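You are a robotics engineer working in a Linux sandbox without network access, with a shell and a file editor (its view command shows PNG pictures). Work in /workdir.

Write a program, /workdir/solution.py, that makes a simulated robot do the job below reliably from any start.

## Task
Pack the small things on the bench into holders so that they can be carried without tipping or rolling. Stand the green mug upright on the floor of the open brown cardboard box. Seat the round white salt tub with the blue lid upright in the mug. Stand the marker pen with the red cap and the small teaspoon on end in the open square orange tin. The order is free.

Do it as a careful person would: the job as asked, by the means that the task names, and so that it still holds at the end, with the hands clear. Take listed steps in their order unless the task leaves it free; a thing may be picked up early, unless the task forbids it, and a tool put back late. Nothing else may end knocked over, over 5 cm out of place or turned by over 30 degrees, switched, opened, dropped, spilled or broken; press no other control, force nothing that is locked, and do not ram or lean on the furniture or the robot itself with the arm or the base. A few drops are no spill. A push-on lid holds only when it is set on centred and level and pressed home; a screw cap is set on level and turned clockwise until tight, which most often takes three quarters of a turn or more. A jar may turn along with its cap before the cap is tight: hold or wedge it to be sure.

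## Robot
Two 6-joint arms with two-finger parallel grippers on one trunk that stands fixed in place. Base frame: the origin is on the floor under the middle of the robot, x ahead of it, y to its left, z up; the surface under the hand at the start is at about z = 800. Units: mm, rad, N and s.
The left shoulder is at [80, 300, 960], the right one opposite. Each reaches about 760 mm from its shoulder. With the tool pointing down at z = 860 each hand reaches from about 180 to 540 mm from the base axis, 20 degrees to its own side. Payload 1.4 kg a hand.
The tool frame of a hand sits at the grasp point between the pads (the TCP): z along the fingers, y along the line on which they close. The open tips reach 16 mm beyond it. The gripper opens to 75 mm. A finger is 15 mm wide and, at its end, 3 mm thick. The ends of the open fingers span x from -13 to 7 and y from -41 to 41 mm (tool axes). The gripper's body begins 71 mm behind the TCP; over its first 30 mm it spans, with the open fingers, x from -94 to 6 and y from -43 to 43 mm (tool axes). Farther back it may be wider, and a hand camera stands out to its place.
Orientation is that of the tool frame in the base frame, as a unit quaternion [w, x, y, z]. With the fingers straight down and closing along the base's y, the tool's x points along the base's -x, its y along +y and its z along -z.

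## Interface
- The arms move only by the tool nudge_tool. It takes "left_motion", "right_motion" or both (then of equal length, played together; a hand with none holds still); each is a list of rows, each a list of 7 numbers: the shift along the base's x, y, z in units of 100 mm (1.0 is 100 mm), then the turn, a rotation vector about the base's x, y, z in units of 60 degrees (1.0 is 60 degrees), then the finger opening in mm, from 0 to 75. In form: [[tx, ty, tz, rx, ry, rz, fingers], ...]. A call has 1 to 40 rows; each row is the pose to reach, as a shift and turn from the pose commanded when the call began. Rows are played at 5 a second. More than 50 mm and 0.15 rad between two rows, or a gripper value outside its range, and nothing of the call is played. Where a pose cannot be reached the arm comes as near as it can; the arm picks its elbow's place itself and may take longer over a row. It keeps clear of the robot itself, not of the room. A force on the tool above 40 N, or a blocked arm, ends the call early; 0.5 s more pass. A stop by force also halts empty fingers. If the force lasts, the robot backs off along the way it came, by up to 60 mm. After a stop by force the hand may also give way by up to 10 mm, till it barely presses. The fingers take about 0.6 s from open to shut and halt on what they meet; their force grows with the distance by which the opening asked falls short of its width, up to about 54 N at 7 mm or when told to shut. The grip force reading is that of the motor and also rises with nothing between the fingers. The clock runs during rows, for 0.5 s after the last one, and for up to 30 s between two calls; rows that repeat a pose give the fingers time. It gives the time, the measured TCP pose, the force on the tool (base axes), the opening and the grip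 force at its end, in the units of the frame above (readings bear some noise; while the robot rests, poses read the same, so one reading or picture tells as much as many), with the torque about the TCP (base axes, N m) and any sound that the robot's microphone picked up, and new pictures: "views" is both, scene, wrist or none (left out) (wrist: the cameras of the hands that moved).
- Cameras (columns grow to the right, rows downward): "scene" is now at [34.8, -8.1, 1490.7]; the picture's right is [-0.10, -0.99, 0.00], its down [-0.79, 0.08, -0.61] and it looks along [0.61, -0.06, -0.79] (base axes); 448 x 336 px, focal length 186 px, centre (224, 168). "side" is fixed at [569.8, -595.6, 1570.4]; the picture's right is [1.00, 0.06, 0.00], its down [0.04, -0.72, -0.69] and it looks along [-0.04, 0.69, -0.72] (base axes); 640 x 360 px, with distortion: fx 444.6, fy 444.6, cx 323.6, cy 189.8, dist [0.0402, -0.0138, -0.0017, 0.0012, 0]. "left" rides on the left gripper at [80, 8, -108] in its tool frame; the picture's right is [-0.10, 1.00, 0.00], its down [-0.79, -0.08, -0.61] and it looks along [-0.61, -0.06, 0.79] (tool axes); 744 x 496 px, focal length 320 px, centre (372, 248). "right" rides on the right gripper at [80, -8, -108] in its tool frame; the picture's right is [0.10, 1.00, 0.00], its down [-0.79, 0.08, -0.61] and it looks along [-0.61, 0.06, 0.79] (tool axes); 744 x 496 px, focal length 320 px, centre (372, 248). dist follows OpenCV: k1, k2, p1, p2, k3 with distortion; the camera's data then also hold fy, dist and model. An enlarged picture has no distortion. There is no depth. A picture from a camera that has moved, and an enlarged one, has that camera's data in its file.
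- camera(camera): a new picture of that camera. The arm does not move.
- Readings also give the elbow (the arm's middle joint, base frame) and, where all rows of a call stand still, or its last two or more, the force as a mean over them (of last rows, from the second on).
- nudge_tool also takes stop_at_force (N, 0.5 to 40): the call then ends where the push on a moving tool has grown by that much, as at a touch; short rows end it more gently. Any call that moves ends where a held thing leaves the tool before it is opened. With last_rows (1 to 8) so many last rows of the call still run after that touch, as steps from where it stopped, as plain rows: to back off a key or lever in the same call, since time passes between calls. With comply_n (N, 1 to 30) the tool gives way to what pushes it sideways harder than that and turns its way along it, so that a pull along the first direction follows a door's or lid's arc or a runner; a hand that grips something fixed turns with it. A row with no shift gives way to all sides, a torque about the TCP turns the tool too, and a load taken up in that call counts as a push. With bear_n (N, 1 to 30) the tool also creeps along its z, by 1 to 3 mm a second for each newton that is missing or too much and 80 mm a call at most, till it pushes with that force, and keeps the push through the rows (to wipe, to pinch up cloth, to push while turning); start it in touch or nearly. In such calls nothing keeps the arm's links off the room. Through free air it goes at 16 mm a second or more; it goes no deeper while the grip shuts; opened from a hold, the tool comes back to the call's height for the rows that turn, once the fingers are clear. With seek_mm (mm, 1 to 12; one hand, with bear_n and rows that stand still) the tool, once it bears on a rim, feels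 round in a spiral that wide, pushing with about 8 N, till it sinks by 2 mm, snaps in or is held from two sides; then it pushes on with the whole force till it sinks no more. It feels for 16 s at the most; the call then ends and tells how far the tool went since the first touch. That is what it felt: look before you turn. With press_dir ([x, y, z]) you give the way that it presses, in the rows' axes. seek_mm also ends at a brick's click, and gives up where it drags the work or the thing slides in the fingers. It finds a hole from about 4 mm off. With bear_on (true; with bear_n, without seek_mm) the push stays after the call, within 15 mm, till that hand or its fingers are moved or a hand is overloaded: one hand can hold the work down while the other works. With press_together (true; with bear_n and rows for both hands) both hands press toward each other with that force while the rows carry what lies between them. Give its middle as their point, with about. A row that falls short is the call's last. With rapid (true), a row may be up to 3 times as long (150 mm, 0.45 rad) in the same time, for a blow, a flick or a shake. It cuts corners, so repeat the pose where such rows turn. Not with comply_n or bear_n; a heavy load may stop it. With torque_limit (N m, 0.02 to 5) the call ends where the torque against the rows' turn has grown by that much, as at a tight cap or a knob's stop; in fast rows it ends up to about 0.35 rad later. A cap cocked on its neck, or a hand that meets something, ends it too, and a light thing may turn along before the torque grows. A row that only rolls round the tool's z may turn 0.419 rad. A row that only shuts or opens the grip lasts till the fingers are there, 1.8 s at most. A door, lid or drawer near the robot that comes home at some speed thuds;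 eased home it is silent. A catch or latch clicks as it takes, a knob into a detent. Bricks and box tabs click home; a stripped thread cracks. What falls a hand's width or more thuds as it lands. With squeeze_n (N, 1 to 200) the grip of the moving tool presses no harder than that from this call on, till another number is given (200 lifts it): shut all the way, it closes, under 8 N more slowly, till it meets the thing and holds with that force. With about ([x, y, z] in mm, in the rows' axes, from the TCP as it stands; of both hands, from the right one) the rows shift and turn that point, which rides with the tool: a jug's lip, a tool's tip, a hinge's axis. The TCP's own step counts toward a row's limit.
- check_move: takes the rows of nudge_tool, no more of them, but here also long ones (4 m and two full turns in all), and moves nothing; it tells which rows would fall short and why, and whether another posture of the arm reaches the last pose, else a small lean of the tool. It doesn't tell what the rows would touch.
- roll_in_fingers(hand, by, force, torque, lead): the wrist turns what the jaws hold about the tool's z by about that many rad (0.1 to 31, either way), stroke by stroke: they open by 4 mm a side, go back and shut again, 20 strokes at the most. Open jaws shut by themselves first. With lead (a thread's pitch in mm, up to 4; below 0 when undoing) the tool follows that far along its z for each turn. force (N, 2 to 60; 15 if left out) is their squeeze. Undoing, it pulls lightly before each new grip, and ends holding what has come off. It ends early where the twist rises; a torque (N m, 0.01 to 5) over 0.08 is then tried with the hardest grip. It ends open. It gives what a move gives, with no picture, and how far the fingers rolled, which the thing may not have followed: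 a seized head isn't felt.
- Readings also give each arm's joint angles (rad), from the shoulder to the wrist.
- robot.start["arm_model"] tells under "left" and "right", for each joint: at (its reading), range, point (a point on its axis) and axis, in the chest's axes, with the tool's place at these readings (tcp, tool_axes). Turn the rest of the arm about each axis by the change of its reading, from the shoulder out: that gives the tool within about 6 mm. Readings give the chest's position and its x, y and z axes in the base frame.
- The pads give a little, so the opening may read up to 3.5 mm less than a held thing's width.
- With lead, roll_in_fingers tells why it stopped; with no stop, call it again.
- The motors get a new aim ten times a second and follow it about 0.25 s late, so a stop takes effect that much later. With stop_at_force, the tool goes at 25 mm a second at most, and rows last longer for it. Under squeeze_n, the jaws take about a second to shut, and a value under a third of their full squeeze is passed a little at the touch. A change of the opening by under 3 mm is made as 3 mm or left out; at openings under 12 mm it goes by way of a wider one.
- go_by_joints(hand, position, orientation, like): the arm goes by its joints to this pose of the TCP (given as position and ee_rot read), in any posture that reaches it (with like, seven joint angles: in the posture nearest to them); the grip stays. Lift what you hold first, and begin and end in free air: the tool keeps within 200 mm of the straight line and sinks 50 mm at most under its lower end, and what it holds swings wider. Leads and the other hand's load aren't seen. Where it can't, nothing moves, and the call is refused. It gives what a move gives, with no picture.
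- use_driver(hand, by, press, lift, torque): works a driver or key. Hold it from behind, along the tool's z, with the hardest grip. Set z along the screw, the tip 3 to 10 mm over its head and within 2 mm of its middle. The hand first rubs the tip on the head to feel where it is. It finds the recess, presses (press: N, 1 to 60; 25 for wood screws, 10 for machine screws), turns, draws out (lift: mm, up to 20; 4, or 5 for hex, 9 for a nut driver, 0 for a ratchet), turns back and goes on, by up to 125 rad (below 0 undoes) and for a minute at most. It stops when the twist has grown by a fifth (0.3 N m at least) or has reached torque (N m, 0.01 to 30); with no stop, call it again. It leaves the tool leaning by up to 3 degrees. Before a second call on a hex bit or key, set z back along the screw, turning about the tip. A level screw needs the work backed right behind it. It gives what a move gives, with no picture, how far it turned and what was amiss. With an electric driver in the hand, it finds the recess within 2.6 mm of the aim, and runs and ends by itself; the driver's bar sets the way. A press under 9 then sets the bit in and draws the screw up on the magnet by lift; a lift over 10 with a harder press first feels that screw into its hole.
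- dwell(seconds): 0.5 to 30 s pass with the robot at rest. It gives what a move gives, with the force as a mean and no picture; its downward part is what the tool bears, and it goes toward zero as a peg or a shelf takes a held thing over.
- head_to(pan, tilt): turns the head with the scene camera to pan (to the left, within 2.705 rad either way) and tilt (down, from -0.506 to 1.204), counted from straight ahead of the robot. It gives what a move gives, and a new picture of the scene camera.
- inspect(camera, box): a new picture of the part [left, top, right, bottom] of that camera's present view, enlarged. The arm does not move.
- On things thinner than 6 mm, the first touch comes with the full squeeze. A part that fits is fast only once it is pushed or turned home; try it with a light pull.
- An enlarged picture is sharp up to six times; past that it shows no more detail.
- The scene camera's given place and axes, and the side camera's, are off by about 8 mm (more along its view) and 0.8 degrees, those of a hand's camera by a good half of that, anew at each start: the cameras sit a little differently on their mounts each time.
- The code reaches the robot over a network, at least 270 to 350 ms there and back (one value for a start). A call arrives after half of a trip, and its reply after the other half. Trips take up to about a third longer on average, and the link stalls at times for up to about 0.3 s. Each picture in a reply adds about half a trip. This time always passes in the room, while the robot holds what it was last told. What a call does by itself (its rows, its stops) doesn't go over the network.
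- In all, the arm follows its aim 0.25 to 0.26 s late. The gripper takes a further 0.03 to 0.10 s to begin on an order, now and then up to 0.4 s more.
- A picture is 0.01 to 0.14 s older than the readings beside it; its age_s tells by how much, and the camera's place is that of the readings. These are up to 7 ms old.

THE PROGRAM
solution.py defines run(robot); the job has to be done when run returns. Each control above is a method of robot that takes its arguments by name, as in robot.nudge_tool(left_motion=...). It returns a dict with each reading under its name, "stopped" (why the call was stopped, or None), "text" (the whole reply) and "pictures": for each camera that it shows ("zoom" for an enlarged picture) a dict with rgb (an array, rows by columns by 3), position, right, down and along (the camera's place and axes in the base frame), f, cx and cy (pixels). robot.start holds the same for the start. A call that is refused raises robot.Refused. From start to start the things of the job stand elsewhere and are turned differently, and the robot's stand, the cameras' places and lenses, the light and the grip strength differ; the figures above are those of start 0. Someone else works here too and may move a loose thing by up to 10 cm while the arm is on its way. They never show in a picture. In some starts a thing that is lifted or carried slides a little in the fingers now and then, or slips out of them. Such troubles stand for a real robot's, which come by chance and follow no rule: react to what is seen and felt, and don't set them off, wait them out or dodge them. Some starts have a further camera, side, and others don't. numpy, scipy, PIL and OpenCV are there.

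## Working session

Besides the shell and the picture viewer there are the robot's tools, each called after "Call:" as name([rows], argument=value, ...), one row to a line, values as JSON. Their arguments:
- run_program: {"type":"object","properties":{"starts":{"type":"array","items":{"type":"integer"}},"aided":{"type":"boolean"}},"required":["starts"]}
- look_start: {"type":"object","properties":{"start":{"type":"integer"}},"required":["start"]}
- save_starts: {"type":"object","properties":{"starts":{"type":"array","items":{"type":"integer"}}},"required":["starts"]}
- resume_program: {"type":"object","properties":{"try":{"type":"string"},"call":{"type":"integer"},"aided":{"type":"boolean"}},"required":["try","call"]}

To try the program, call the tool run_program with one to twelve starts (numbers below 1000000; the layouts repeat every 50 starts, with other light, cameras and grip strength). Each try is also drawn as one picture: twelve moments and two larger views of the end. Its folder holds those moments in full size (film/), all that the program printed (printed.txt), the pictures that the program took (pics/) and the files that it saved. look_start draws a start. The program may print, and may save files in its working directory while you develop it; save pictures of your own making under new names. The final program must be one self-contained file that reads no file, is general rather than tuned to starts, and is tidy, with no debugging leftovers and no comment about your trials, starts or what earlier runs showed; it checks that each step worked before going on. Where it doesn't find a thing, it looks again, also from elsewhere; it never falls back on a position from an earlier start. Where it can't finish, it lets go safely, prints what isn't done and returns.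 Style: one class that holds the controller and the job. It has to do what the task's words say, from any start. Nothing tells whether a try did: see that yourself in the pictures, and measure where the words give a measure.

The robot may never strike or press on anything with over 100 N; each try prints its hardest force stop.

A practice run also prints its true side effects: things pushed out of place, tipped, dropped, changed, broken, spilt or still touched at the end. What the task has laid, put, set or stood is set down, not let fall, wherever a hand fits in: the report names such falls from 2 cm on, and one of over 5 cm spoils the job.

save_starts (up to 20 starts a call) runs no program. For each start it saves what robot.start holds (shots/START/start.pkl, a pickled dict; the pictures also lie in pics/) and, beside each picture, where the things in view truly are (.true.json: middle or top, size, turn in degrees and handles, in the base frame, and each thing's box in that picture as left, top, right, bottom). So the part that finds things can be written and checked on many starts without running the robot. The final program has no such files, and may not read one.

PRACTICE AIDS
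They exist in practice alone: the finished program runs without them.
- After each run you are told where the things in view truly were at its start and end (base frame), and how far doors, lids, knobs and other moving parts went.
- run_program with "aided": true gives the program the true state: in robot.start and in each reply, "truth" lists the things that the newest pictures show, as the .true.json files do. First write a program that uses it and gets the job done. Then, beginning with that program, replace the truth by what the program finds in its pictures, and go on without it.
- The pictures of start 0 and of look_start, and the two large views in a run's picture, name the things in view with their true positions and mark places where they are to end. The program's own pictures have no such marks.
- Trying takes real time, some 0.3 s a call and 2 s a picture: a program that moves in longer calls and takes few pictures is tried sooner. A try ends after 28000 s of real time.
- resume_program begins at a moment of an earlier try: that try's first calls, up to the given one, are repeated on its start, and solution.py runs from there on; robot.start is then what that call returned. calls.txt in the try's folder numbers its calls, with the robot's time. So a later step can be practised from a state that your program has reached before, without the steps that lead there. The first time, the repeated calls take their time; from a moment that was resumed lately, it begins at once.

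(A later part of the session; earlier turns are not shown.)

Call:
run_program(starts=[1,2,3,6,7,10,12,14,21,33], aided=true)

```text
start 1: the program ran to its end; ended at 68 s after 42 calls; force stops 0; side effects: none; picture: runs/007_start1/film.png
truly, at the start (base frame, mm): mug middle [590.0, -24.0, 847.0], turned 139.0 degrees; bag box top [579.0, 283.0, 804.0], turned -167.0 degrees; salt tub middle [409.0, 190.0, 861.0], turned 130.0 degrees; marker pen middle [407.0, 55.0, 809.0], turned -137.0 degrees; black tea tin middle [479.0, -209.0, 856.0], turned 165.0 degrees; teaspoon middle [368.0, -256.0, 807.0], turned 116.0 degrees; box for folded bags middle [579.0, 283.0, 845.0], turned -167.0 degrees; rubber stamp middle [580.0, -540.0, 839.0], turned -90.0 degrees; left packing bench drawer middle [573.0, 138.0, 672.0], slid to 0.0 (shut 0.0, open 620.0); flour scoop middle [710.0, -395.0, 821.0], turned 0.0 degrees; lid middle [730.0, -230.0, 809.0], turned -90.0 degrees; right packing bench drawer middle [573.0, -578.0, 672.0], slid to 0.0 (shut 0.0, open 620.0); ink pad middle [590.0, -670.0, 808.0], turned -90.0 degrees
truly, at the end (base frame, mm): mug middle [590.0, -24.0, 847.0], turned 139.0 degrees; bag box top [579.0, 283.0, 804.0], turned -167.0 degrees; salt tub middle [409.0, 190.0, 861.0], turned 130.0 degrees; marker pen middle [407.0, 55.0, 809.0], turned -137.0 degrees; black tea tin middle [479.0, -209.0, 856.0], turned 165.0 degrees; teaspoon middle [368.0, -256.0, 807.0], turned 116.0 degrees; rubber stamp middle [580.0, -540.0, 839.0], turned -90.0 degrees
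truly, parts that move: left packing bench drawer slides from 0 (shut) to 620 (open) mm: 0 at the start, 0 to 0 on the way, 0 at the end; right packing bench drawer slides from 0 (shut) to 620 (open) mm: 0 at the start, 0 to 0 on the way, 0 at the end

start 2: the program ran to its end; ended at 69 s after 42 calls; force stops 0; side effects: none; picture: runs/007_start2/film.png
truly, at the start (base frame, mm): mug middle [722.0, -10.0, 847.0], turned -39.0 degrees; bag box top [748.0, 195.0, 804.0], turned -92.0 degrees; salt tub middle [384.0, 176.0, 861.0], turned 99.0 degrees; marker pen middle [546.0, 74.0, 809.0], turned 43.0 degrees; black tea tin middle [498.0, -88.0, 856.0], turned -171.0 degrees; teaspoon middle [401.0, -301.0, 807.0], turned 13.0 degrees; box for folded bags middle [748.0, 195.0, 845.0], turned -92.0 degrees; rubber stamp middle [680.0, -590.0, 839.0], turned -90.0 degrees; left packing bench drawer middle [673.0, 88.0, 672.0], slid to 0.0 (shut 0.0, open 620.0); flour scoop middle [810.0, -445.0, 821.0], turned 0.0 degrees; lid middle [830.0, -280.0, 809.0], turned -90.0 degrees
truly, at the end (base frame, mm): mug middle [722.0, -10.0, 847.0], turned -39.0 degrees; bag box top [748.0, 195.0, 804.0], turned -92.0 degrees; salt tub middle [384.0, 176.0, 861.0], turned 99.0 degrees; marker pen middle [546.0, 74.0, 809.0], turned 43.0 degrees; black tea tin middle [498.0, -88.0, 856.0], turned -171.0 degrees; teaspoon middle [401.0, -301.0, 807.0], turned 13.0 degrees
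truly, parts that move: left packing bench drawer slides from 0 (shut) to 620 (open) mm: 0 at the start, 0 to 0 on the way, 0 at the end

start 3: the program ran to its end; ended at 66 s after 42 calls; force stops 0; side effects: none; picture: runs/007_start3/film.png
truly, at the start (base frame, mm): mug middle [763.0, -5.0, 847.0], turned -154.0 degrees; bag box top [590.0, 336.0, 804.0], turned 74.0 degrees; salt tub middle [412.0, 265.0, 861.0], turned 122.0 degrees; marker pen middle [396.0, 27.0, 809.0], turned -42.0 degrees; black tea tin middle [540.0, -98.0, 856.0], turned 117.0 degrees; teaspoon middle [457.0, -234.0, 807.0], turned -37.0 degrees; box for folded bags middle [590.0, 336.0, 845.0], turned 74.0 degrees; rubber stamp middle [680.0, -490.0, 839.0], turned -90.0 degrees; right packing bench drawer middle [673.0, -528.0, 672.0], slid to 0.0 (shut 0.0, open 620.0); flour scoop middle [810.0, -345.0, 821.0], turned 0.0 degrees; ink pad middle [690.0, -620.0, 808.0], turned -90.0 degrees; left packing bench drawer middle [673.0, 188.0, 672.0], slid to 0.0 (shut 0.0, open 620.0)
truly, at the end (base frame, mm): mug middle [763.0, -5.0, 847.0], turned -154.0 degrees; bag box top [590.0, 336.0, 804.0], turned 74.0 degrees; salt tub middle [412.0, 265.0, 861.0], turned 122.0 degrees; marker pen middle [396.0, 27.0, 809.0], turned -42.0 degrees; black tea tin middle [540.0, -98.0, 856.0], turned 117.0 degrees; teaspoon middle [457.0, -234.0, 807.0], turned -37.0 degrees; box for folded bags middle [590.0, 336.0, 845.0], turned 74.0 degrees
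truly, parts that move: right packing bench drawer slides from 0 (shut) to 620 (open) mm: 0 at the start, 0 to 0 on the way, 0 at the end; left packing bench drawer slides from 0 (shut) to 620 (open) mm: 0 at the start, 0 to 0 on the way, 0 at the end

start 6: the program ran to its end; ended at 64 s after 42 calls; force stops 0; side effects: none; picture: runs/007_start6/film.png
truly, at the start (base frame, mm): mug middle [529.0, -71.0, 847.0], turned 176.0 degrees; bag box top [541.0, 161.0, 804.0], turned -1.0 degrees; salt tub middle [399.0, 206.0, 861.0], turned 179.0 degrees; marker pen middle [324.0, -137.0, 809.0], turned 116.0 degrees; black tea tin middle [533.0, -201.0, 856.0], turned -4.0 degrees; teaspoon middle [289.0, -346.0, 807.0], turned -77.0 degrees; box for folded bags middle [541.0, 161.0, 845.0], turned -1.0 degrees; lid middle [730.0, -280.0, 809.0], turned -90.0 degrees; flour scoop middle [710.0, -445.0, 821.0], turned 0.0 degrees; rubber stamp middle [580.0, -590.0, 839.0], turned -90.0 degrees; left packing bench drawer middle [573.0, 88.0, 672.0], slid to 0.0 (shut 0.0, open 620.0)
truly, at the end (base frame, mm): mug middle [529.0, -71.0, 847.0], turned 176.0 degrees; bag box top [541.0, 161.0, 804.0], turned -1.0 degrees; salt tub middle [399.0, 206.0, 861.0], turned 179.0 degrees; marker pen middle [324.0, -137.0, 809.0], turned 116.0 degrees; black tea tin middle [533.0, -201.0, 856.0], turned -4.0 degrees; teaspoon middle [289.0, -346.0, 807.0], turned -77.0 degrees
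truly, parts that move: left packing bench drawer slides from 0 (shut) to 620 (open) mm: 0 at the start, 0 to 0 on the way, 0 at the end

start 7: the program ran to its end; ended at 68 s after 42 calls; force stops 0; side effects: none; picture: runs/007_start7/film.png
truly, at the start (base frame, mm): mug middle [765.0, -19.0, 847.0], turned -119.0 degrees; bag box top [734.0, 351.0, 804.0], turned 163.0 degrees; salt tub middle [338.0, 289.0, 861.0], turned -137.0 degrees; marker pen middle [442.0, 71.0, 809.0], turned 26.0 degrees; black tea tin middle [542.0, -67.0, 856.0], turned -2.0 degrees; teaspoon middle [383.0, -77.0, 807.0], turned -99.0 degrees; rubber stamp middle [630.0, -490.0, 839.0], turned -90.0 degrees; left packing bench drawer middle [623.0, 188.0, 672.0], slid to 0.0 (shut 0.0, open 620.0); box for folded bags middle [734.0, 351.0, 845.0], turned 163.0 degrees; flour scoop middle [760.0, -345.0, 821.0], turned 0.0 degrees; right packing bench drawer middle [623.0, -528.0, 672.0], slid to 0.0 (shut 0.0, open 620.0); ink pad middle [640.0, -620.0, 808.0], turned -90.0 degrees; lid middle [780.0, -180.0, 809.0], turned -90.0 degrees
truly, at the end (base frame, mm): mug middle [765.0, -19.0, 847.0], turned -119.0 degrees; bag box top [734.0, 351.0, 804.0], turned 163.0 degrees; salt tub middle [338.0, 289.0, 861.0], turned -137.0 degrees; marker pen middle [442.0, 71.0, 809.0], turned 26.0 degrees; black tea tin middle [542.0, -67.0, 856.0], turned -2.0 degrees; teaspoon middle [383.0, -77.0, 807.0], turned -99.0 degrees
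truly, parts that move: left packing bench drawer slides from 0 (shut) to 620 (open) mm: 0 at the start, 0 to 0 on the way, 0 at the end; right packing bench drawer slides from 0 (shut) to 620 (open) mm: 0 at the start, 0 to 0 on the way, 0 at the end

start 10: the program ran to its end; ended at 67 s after 42 calls; force stops 0; side effects: none; picture: runs/007_start10/film.png
truly, at the start (base frame, mm): mug middle [622.0, 155.0, 847.0], turned 114.0 degrees; salt tub middle [394.0, 313.0, 861.0], turned -107.0 degrees; marker pen middle [385.0, -39.0, 809.0], turned -147.0 degrees; black tea tin middle [486.0, 90.0, 856.0], turned 60.0 degrees; teaspoon middle [474.0, -289.0, 807.0], turned -23.0 degrees; rubber stamp middle [630.0, -490.0, 839.0], turned -90.0 degrees; flour scoop middle [760.0, -345.0, 821.0], turned 0.0 degrees; box for folded bags middle [664.0, 390.0, 845.0], turned 10.0 degrees; right packing bench drawer middle [623.0, -528.0, 672.0], slid to 0.0 (shut 0.0, open 620.0); left packing bench drawer middle [623.0, 188.0, 672.0], slid to 0.0 (shut 0.0, open 620.0); ink pad middle [640.0, -620.0, 808.0], turned -90.0 degrees; lid middle [780.0, -180.0, 809.0], turned -90.0 degrees
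truly, at the end (base frame, mm): mug middle [622.0, 155.0, 847.0], turned 114.0 degrees; salt tub middle [394.0, 313.0, 861.0], turned -107.0 degrees; marker pen middle [385.0, -39.0, 809.0], turned -147.0 degrees; black tea tin middle [486.0, 90.0, 856.0], turned 60.0 degrees; teaspoon middle [474.0, -289.0, 807.0], turned -23.0 degrees
truly, parts that move: right packing bench drawer slides from 0 (shut) to 620 (open) mm: 0 at the start, 0 to 0 on the way, 0 at the end; left packing bench drawer slides from 0 (shut) to 620 (open) mm: 0 at the start, 0 to 0 on the way, 0 at the end

start 12: the program ran to its end; ended at 66 s after 42 calls; force stops 0; side effects: none; picture: runs/007_start12/film.png
truly, at the start (base frame, mm): mug middle [603.0, 105.0, 847.0], turned 63.0 degrees; bag box top [547.0, 287.0, 804.0], turned -1.0 degrees; salt tub middle [353.0, 156.0, 861.0], turned -31.0 degrees; marker pen middle [368.0, -55.0, 809.0], turned -65.0 degrees; black tea tin middle [532.0, -234.0, 856.0], turned -69.0 degrees; teaspoon middle [394.0, -176.0, 807.0], turned -1.0 degrees; box for folded bags middle [547.0, 287.0, 845.0], turned -1.0 degrees; rubber stamp middle [630.0, -540.0, 839.0], turned -90.0 degrees; left packing bench drawer middle [623.0, 138.0, 672.0], slid to 0.0 (shut 0.0, open 620.0); flour scoop middle [760.0, -395.0, 821.0], turned 0.0 degrees; lid middle [780.0, -230.0, 809.0], turned -90.0 degrees; right packing bench drawer middle [623.0, -578.0, 672.0], slid to 0.0 (shut 0.0, open 620.0); ink pad middle [640.0, -670.0, 808.0], turned -90.0 degrees
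truly, at the end (base frame, mm): mug middle [603.0, 105.0, 847.0], turned 63.0 degrees; bag box top [547.0, 287.0, 804.0], turned -1.0 degrees; salt tub middle [353.0, 156.0, 861.0], turned -31.0 degrees; marker pen middle [368.0, -55.0, 809.0], turned -65.0 degrees; black tea tin middle [532.0, -234.0, 856.0], turned -69.0 degrees; teaspoon middle [394.0, -176.0, 807.0], turned -1.0 degrees; box for folded bags middle [547.0, 287.0, 845.0], turned -1.0 degrees
truly, parts that move: left packing bench drawer slides from 0 (shut) to 620 (open) mm: 0 at the start, 0 to 0 on the way, 0 at the end; right packing bench drawer slides from 0 (shut) to 620 (open) mm: 0 at the start, 0 to 0 on the way, 0 at the end

start 14: the program ran to its end; ended at 65 s after 42 calls; force stops 0; side effects: none; picture: runs/007_start14/film.png
truly, at the start (base frame, mm): mug middle [642.0, -151.0, 847.0], turned -92.0 degrees; bag box top [537.0, 203.0, 804.0], turned -106.0 degrees; salt tub middle [268.0, 46.0, 861.0], turned -62.0 degrees; marker pen middle [289.0, -77.0, 809.0], turned -143.0 degrees; black tea tin middle [344.0, -211.0, 856.0], turned 95.0 degrees; teaspoon middle [385.0, -350.0, 807.0], turned -104.0 degrees; box for folded bags middle [537.0, 203.0, 845.0], turned -106.0 degrees; lid middle [680.0, -330.0, 809.0], turned -90.0 degrees; flour scoop middle [660.0, -495.0, 821.0], turned 0.0 degrees; left packing bench drawer middle [523.0, 38.0, 672.0], slid to 0.0 (shut 0.0, open 620.0); rubber stamp middle [530.0, -640.0, 839.0], turned -90.0 degrees
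truly, at the end (base frame, mm): mug middle [642.0, -151.0, 847.0], turned -92.0 degrees; bag box top [537.0, 203.0, 804.0], turned -106.0 degrees; salt tub middle [268.0, 46.0, 861.0], turned -62.0 degrees; marker pen middle [289.0, -77.0, 809.0], turned -143.0 degrees; black tea tin middle [344.0, -211.0, 856.0], turned 95.0 degrees; teaspoon middle [385.0, -350.0, 807.0], turned -104.0 degrees; rubber stamp middle [530.0, -640.0, 839.0], turned -90.0 degrees; box for folded bags middle [537.0, 203.0, 845.0], turned -106.0 degrees
truly, parts that move: left packing bench drawer slides from 0 (shut) to 620 (open) mm: 0 at the start, 0 to 0 on the way, 0 at the end

start 21: the program ran to its end; ended at 68 s after 42 calls; force stops 0; side effects: none; picture: runs/007_start21/film.png
truly, at the start (base frame, mm): mug middle [605.0, -38.0, 847.0], turned -104.0 degrees; bag box top [686.0, 336.0, 804.0], turned 61.0 degrees; salt tub middle [485.0, 311.0, 861.0], turned 52.0 degrees; marker pen middle [473.0, 13.0, 809.0], turned 4.0 degrees; black tea tin middle [634.0, -186.0, 856.0], turned -87.0 degrees; teaspoon middle [483.0, -335.0, 807.0], turned 155.0 degrees; box for folded bags middle [686.0, 336.0, 845.0], turned 61.0 degrees; rubber stamp middle [680.0, -540.0, 839.0], turned -90.0 degrees; left packing bench drawer middle [673.0, 138.0, 672.0], slid to 0.0 (shut 0.0, open 620.0); flour scoop middle [810.0, -395.0, 821.0], turned 0.0 degrees; right packing bench drawer middle [673.0, -578.0, 672.0], slid to 0.0 (shut 0.0, open 620.0); lid middle [830.0, -230.0, 809.0], turned -90.0 degrees
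truly, at the end (base frame, mm): mug middle [605.0, -38.0, 847.0], turned -104.0 degrees; bag box top [686.0, 336.0, 804.0], turned 61.0 degrees; salt tub middle [485.0, 311.0, 861.0], turned 52.0 degrees; marker pen middle [473.0, 13.0, 809.0], turned 4.0 degrees; black tea tin middle [634.0, -186.0, 856.0], turned -87.0 degrees; teaspoon middle [483.0, -335.0, 807.0], turned 155.0 degrees
truly, parts that move: left packing bench drawer slides from 0 (shut) to 620 (open) mm: 0 at the start, 0 to 0 on the way, 0 at the end; right packing bench drawer slides from 0 (shut) to 620 (open) mm: 0 at the start, 0 to 0 on the way, 0 at the end

start 33: the program ran to its end; ended at 65 s after 42 calls; force stops 0; side effects: none; picture: runs/007_start33/film.png
truly, at the start (base frame, mm): mug middle [723.0, -206.0, 847.0], turned -148.0 degrees; bag box top [581.0, 187.0, 804.0], turned -98.0 degrees; salt tub middle [322.0, 133.0, 861.0], turned 114.0 degrees; marker pen middle [323.0, -149.0, 809.0], turned 92.0 degrees; black tea tin middle [496.0, -309.0, 856.0], turned -52.0 degrees; teaspoon middle [313.0, -470.0, 807.0], turned -94.0 degrees; box for folded bags middle [581.0, 187.0, 845.0], turned -98.0 degrees; lid middle [730.0, -380.0, 809.0], turned -90.0 degrees; flour scoop middle [710.0, -545.0, 821.0], turned 0.0 degrees; left packing bench drawer middle [573.0, -12.0, 672.0], slid to 0.0 (shut 0.0, open 620.0); rubber stamp middle [580.0, -690.0, 839.0], turned -90.0 degrees
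truly, at the end (base frame, mm): mug middle [723.0, -206.0, 847.0], turned -148.0 degrees; bag box top [581.0, 187.0, 804.0], turned -98.0 degrees; salt tub middle [322.0, 133.0, 861.0], turned 114.0 degrees; marker pen middle [323.0, -149.0, 809.0], turned 92.0 degrees; black tea tin middle [496.0, -309.0, 856.0], turned -52.0 degrees; teaspoon middle [313.0, -470.0, 807.0], turned -94.0 degrees
truly, parts that move: left packing bench drawer slides from 0 (shut) to 620 (open) mm: 0 at the start, 0 to 0 on the way, 0 at the end
```

```bash
cd /workdir; for f in runs/007*/out.txt; do echo $f $(cut -c1-70 $f | head -5); done
```

```text
runs/007_start1/out.txt !! 25 None ['left hand out of reach, approached as far as the arm can: !! 36 None ["right hand out of reach, approached as far as the arm can left [ 2.7 2.2 -8.7] [76, 75, 89, 89, 70] [0.1 0.2 4.9] right [-3.2 -2.8 1.3] [89, 85, 84, 87, 70] [0.1 0.2 4.9] cpu 11.824517261
runs/007_start10/out.txt !! 25 None ['left hand out of reach, approached as far as the arm can: !! 36 None ["right hand out of reach, approached as far as the arm can left [2.8 0.4 0.8] [76, 68, 74, 89, 92] [0.2 0.3 4.8] right [-0.8 0.7 1.8] [83, 86, 72, 52, 79] [0.1 0.3 4.8] cpu 12.716310423
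runs/007_start12/out.txt !! 25 None ["left hand out of reach, approached as far as the arm can: !! 36 None ["right hand out of reach, approached as far as the arm can left [ 4.4 0.3 -0.6] [70, 69, 70, 80, 68] [0.2 0.2 4.8] right [-8.4 2.5 9.2] [99, 93, 88, 52, 98] [0.2 0.2 4.8] cpu 12.017578439
runs/007_start14/out.txt !! 25 None ["left hand out of reach, approached as far as the arm can: !! 36 None ['right hand out of reach, approached as far as the arm can left [ 0.8 -1.9 3.8] [72, 77, 75, 74, 69] [0.2 0.2 4.8] right [ 3.8 -0.8 -2.8] [76, 77, 76, 80, 81] [0.2 0.2 4.7] cpu 12.901544723999999
runs/007_start2/out.txt !! 25 None ["left hand out of reach, approached as far as the arm can: !! 36 None ['right hand out of reach, approached as far as the arm can left [-6.6 -1.6 -4.1] [88, 80, 66, 65, 73] [0.2 0.3 4.7] right [-2. 4.2 5.6] [99, 89, 78, 54, 78] [0.2 0.3 5. ] cpu 12.302165844
runs/007_start21/out.txt !! 25 None ["left hand out of reach, approached as far as the arm can: !! 36 None ["right hand out of reach, approached as far as the arm can left [ 3.4 2.5 -2.4] [77, 84, 75, 71, 83] [0.2 0.2 4.7] right [-0. -0.3 3.9] [76, 87, 69, 68, 76] [0.2 0.3 4.6] cpu 12.624651352999999
runs/007_start3/out.txt !! 25 None ["left hand out of reach, approached as far as the arm can: !! 36 None ["right hand out of reach, approached as far as the arm can left [0.3 3.8 2.6] [80, 84, 80, 88, 82] [0.2 0.2 4.7] right [-0.8 -2.6 2. ] [77, 87, 79, 60, 85] [0.2 0.2 4.8] cpu 12.138230691
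runs/007_start33/out.txt !! 25 None ["left hand out of reach, approached as far as the arm can: !! 36 None ["right hand out of reach, approached as far as the arm can left [-2. -3.8 7.2] [93, 77, 79, 78, 71] [0.2 0.3 4.9] right [ 2.1 2.2 -7.7] [82, 87, 85, 60, 89] [0.2 0.3 5.1] cpu 12.295406779999999
runs/007_start6/out.txt !! 25 None ["left hand out of reach, approached as far as the arm can: !! 36 None ["right hand out of reach, approached as far as the arm can left [-6.4 -2. 17.2] [93, 93, 88, 86, 68] [0.1 0.2 4.8] right [-3.3 1.6 7.5] [87, 94, 84, 71, 72] [0.2 0.3 4.7] cpu 12.120679675
runs/007_start7/out.txt !! 25 None ["left hand out of reach, approached as far as the arm can: !! 36 None ["right hand out of reach, approached as far as the arm can left [ 3.1 -4.5 -0.8] [89, 92, 73, 78, 95] [0.1 0.2 4.9] right [ 9.5 -0.2 -7.6] [84, 75, 72, 86, 82] [0.2 0.2 4.9] cpu 12.174969909
```

```bash
cd /workdir; ls; ls dev dev/src runs; cat dev/src/10_geometry.py
```

```text
dev
pics
runs
shots
solution.py
start0
dev:
ba0.py
ba1.py
base0.py
collect.py
kin.py
lay.py
mont.py
reg0.py
replay.py
src
wrap.py

dev/src:
10_geometry.py
20_views.py
60_base.py

runs:
003_start0
004_start0
004_start5
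005_start1
006_start0
006_start31
007_start1
007_start10
007_start12
007_start14
007_start2
007_start21
007_start3
007_start33
007_start6
007_start7
"""Pack a mug, a salt tub, a marker pen and a teaspoon into their holders.

The head camera maps the wood grain of the bench.  Each hand picture is matched to that map,
which tells where the hand truly is and trains a model of the arm's reading errors.  Things
are found by fitting their shapes to colour maps.  Every grasp and path is checked for reach
and clearance before it is played, and every step is checked by sight afterwards.

Units are mm and rad.  A pose is a 4 x 4 matrix; most helpers take stacks of them.
"""
from types import SimpleNamespace as Bunch

import cv2
import numpy as np
from scipy.linalg import block_diag
from scipy.spatial.transform import Rotation

DEG = np.pi / 180
AHEAD, LEFT, UP = np.eye(3)
BENCH = 800.0
SIDE = {"left": 1, "right": -1}
WIDE_OPEN = 75.0


# ---------------------------------------------------------------------------------- geometry

def norm(vectors):
    return np.linalg.norm(vectors, axis=-1)


def unit(vectors):
    return vectors / (norm(vectors)[..., None] + 1e-9)


def dot(a, b):
    return np.sum(a * b, axis=-1)


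def wrap(angle):
    return (angle + np.pi) % (2 * np.pi) - np.pi


def along(axis, lengths):
    return np.multiply.outer(lengths, axis)


def heading(angle):
    return along(AHEAD, np.cos(angle)) + along(LEFT, np.sin(angle))


def bearing(vectors):
    return np.arctan2(vectors[..., 1], vectors[..., 0])


def grid(*axes):
    """All combinations of the given values, one to a row."""
    return np.stack(np.meshgrid(*axes, indexing="ij"), -1).reshape(-1, len(axes)).astype(float)


def frame(position=(0, 0, 0), rotation=np.eye(3)):
    position = np.asarray(position, float)
    pose = np.zeros(np.broadcast_shapes(position.shape[:-1], rotation.shape[:-2]) + (4, 4))
    pose[..., :3, :3], pose[..., :3, 3], pose[..., 3, 3] = rotation, position, 1
    return pose


def spin(vectors):
    """Rotation matrices of rotation vectors."""
    vectors = np.asarray(vectors, float)
    return Rotation.from_rotvec(vectors.reshape(-1, 3)).as_matrix().reshape(vectors.shape + (3,))


def turn(axis, angle):
    return frame(rotation=spin(along(axis, angle)))


def place_of(pose):
    return pose[..., :3, 3]


def axis_of(pose, index):
    return pose[..., :3, index]


def inverse(pose):
    back = np.swapaxes(pose[..., :3, :3], -1, -2)
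    return frame(-dot(back, place_of(pose)[..., None, :]), back)


def apply(pose, points):
    """Points (..., n, 3) of the pose's frame in the frame that the pose is given in."""
    return points @ np.swapaxes(pose[..., :3, :3], -1, -2) + place_of(pose)[..., None, :]


def shifted(pose, shift):
    return frame(shift) @ pose


def nudged(pose, step):
    """The pose shifted by step[:3] and turned about its own origin by step[3:]."""
    return frame(place_of(pose) + step[..., :3], spin(step[..., 3:]) @ pose[..., :3, :3])


def step_to(goal, start):
    """The step that nudges start to goal."""
    rotation = goal[..., :3, :3] @ np.swapaxes(start[..., :3, :3], -1, -2)
    vectors = Rotation.from_matrix(rotation.reshape(-1, 3, 3)).as_rotvec()
    return np.concatenate([place_of(goal) - place_of(start),
                           vectors.reshape(rotation.shape[:-1])], -1)


def tool_pose(position, yaw, lean, bank=0.0):
    """A tool whose fingers lean from straight down toward the heading yaw."""
    return frame(position) @ turn(UP, yaw) @ turn(AHEAD, bank) @ turn(LEFT, np.pi - lean)


def tool_angles(pose):
    """Yaw, lean and bank of a tool pose."""
    closing = axis_of(pose, 1)
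    return (wrap(bearing(closing) - np.pi / 2), np.arctan2(-pose[..., 2, 0], -pose[..., 2, 2]),
            np.arcsin(np.clip(closing[..., 2], -1, 1)))


# -------------------------------------------------------------------------------------- arms

UPPER_ARM, FOREARM, WRIST_LINK = 264.0, 252.2, 74.0
FOREARM_BEND = np.arctan2(60, 245)
WRIST = np.array([[-44.0, 0.0, -166.3]])


def arm_base(hand):
    return np.array([60.0, 300.0 * SIDE[hand], 960.0])


def solve_arm(hand, tool):
    """The six joints for tool poses; slack is roughly the room left to a limit, in mm."""
    base, wrist = arm_base(hand), apply(tool, WRIST)[..., 0, :]
    fingers = axis_of(tool, 2)
    swing = bearing(wrist - base)
    out, across = heading(swing), heading(swing + np.pi / 2)
    pitch = wrap(np.arctan2(-fingers[..., 2], dot(fingers, out)) - 1) + 1
    link = out * np.cos(pitch)[..., None] - along(UP, np.sin(pitch))
    shoulder, knuckle = base + 20 * out, wrist - WRIST_LINK * link
    span = norm(knuckle - shoulder)

    def corner(a, b, opposite):
        return np.arccos(np.clip((a * a + b * b - opposite ** 2) / (2 * a * b), -1, 1))

    lift = (np.arctan2(dot(knuckle - shoulder, out), (knuckle - shoulder)[..., 2])
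            - corner(UPPER_ARM, span, FOREARM))
    fold = np.pi + FOREARM_BEND - corner(UPPER_ARM, FOREARM, span)
    nod = pitch - lift - fold + np.pi / 2
    wag = np.arcsin(np.clip(dot(fingers, across), -1, 1))
    roll = np.arctan2(dot(axis_of(tool, 0), across), dot(axis_of(tool, 1), across))
    elbow = shoulder + UPPER_ARM * (out * np.sin(lift)[..., None] + along(UP, np.cos(lift)))
    room = np.min([1.5 - abs(swing), 1.3 + lift, 2.95 - fold, 1.536 - abs(nod),
                   1.35 - abs(wag), 2.04 - abs(roll)], axis=0)
    return Bunch(
        angles=np.stack([swing, lift, fold, nod, wag, roll], -1),
        points=np.stack([base + 0 * out, shoulder, elbow, knuckle, wrist, wrist], -2),
        axes=np.stack([UP + 0 * out, across, across, across, np.cross(link, across), fingers], -2),
        slack=np.minimum(UPPER_ARM + FOREARM - span, 150 * room))


def error_terms(hand, tool, load):
    """How each likely fault of an arm would move the tool: (..., 6, faults), and its joints."""
    arm, tip = solve_arm(hand, tool), place_of(tool)[..., None, :]

    def turning(axes, points):
        return np.concatenate([np.cross(axes, tip - points), axes], -1)

    def sliding(axes):
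        return np.concatenate([axes, 0 * axes], -1)

    def torque(weight, point):
        return dot(np.cross(point - arm.points, -weight * UP), arm.axes) / 1000

    gravity = (torque(10, arm.points[..., 2:3, :]) * [1, 1, 0, 0, 0, 0]
               + torque(10, arm.points[..., 3:4, :]) * [1, 1, 1, 0, 0, 0]
               + torque(8, apply(tool, WRIST * [1, 1, 0.66])) + torque(load, tip))
    joints, own = turning(arm.axes, arm.points), np.swapaxes(tool[..., :3, :3], -1, -2)
    fixed = np.broadcast_to(np.eye(3), own.shape)
    terms = [joints * DEG * (gravity * [0, 0.15, 0.2, 0.8, 0.5, 0])[..., None],
             joints * DEG * np.array([1, 1, 1.5, 4, 3, 2])[:, None],
             sliding(own) * 5, turning(own, tip) * 0.5 * DEG,
             sliding(fixed) * 15, turning(fixed, arm_base(hand)) * DEG]
    return np.swapaxes(np.concatenate(terms, -2), -1, -2), arm.angles


def likeness(angles, others):
    """How much of the error that no listed fault explains two postures share."""
    distance = norm(angles[..., None, :] - others) ** 2
    return np.exp(-distance / 0.7) + 0.2 * np.exp(-distance / 0.04)


UNEXPLAINED = np.array([1.3, 1.3, 1.3, 0.2 * DEG, 0.2 * DEG, 0.2 * DEG]) ** 2
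```

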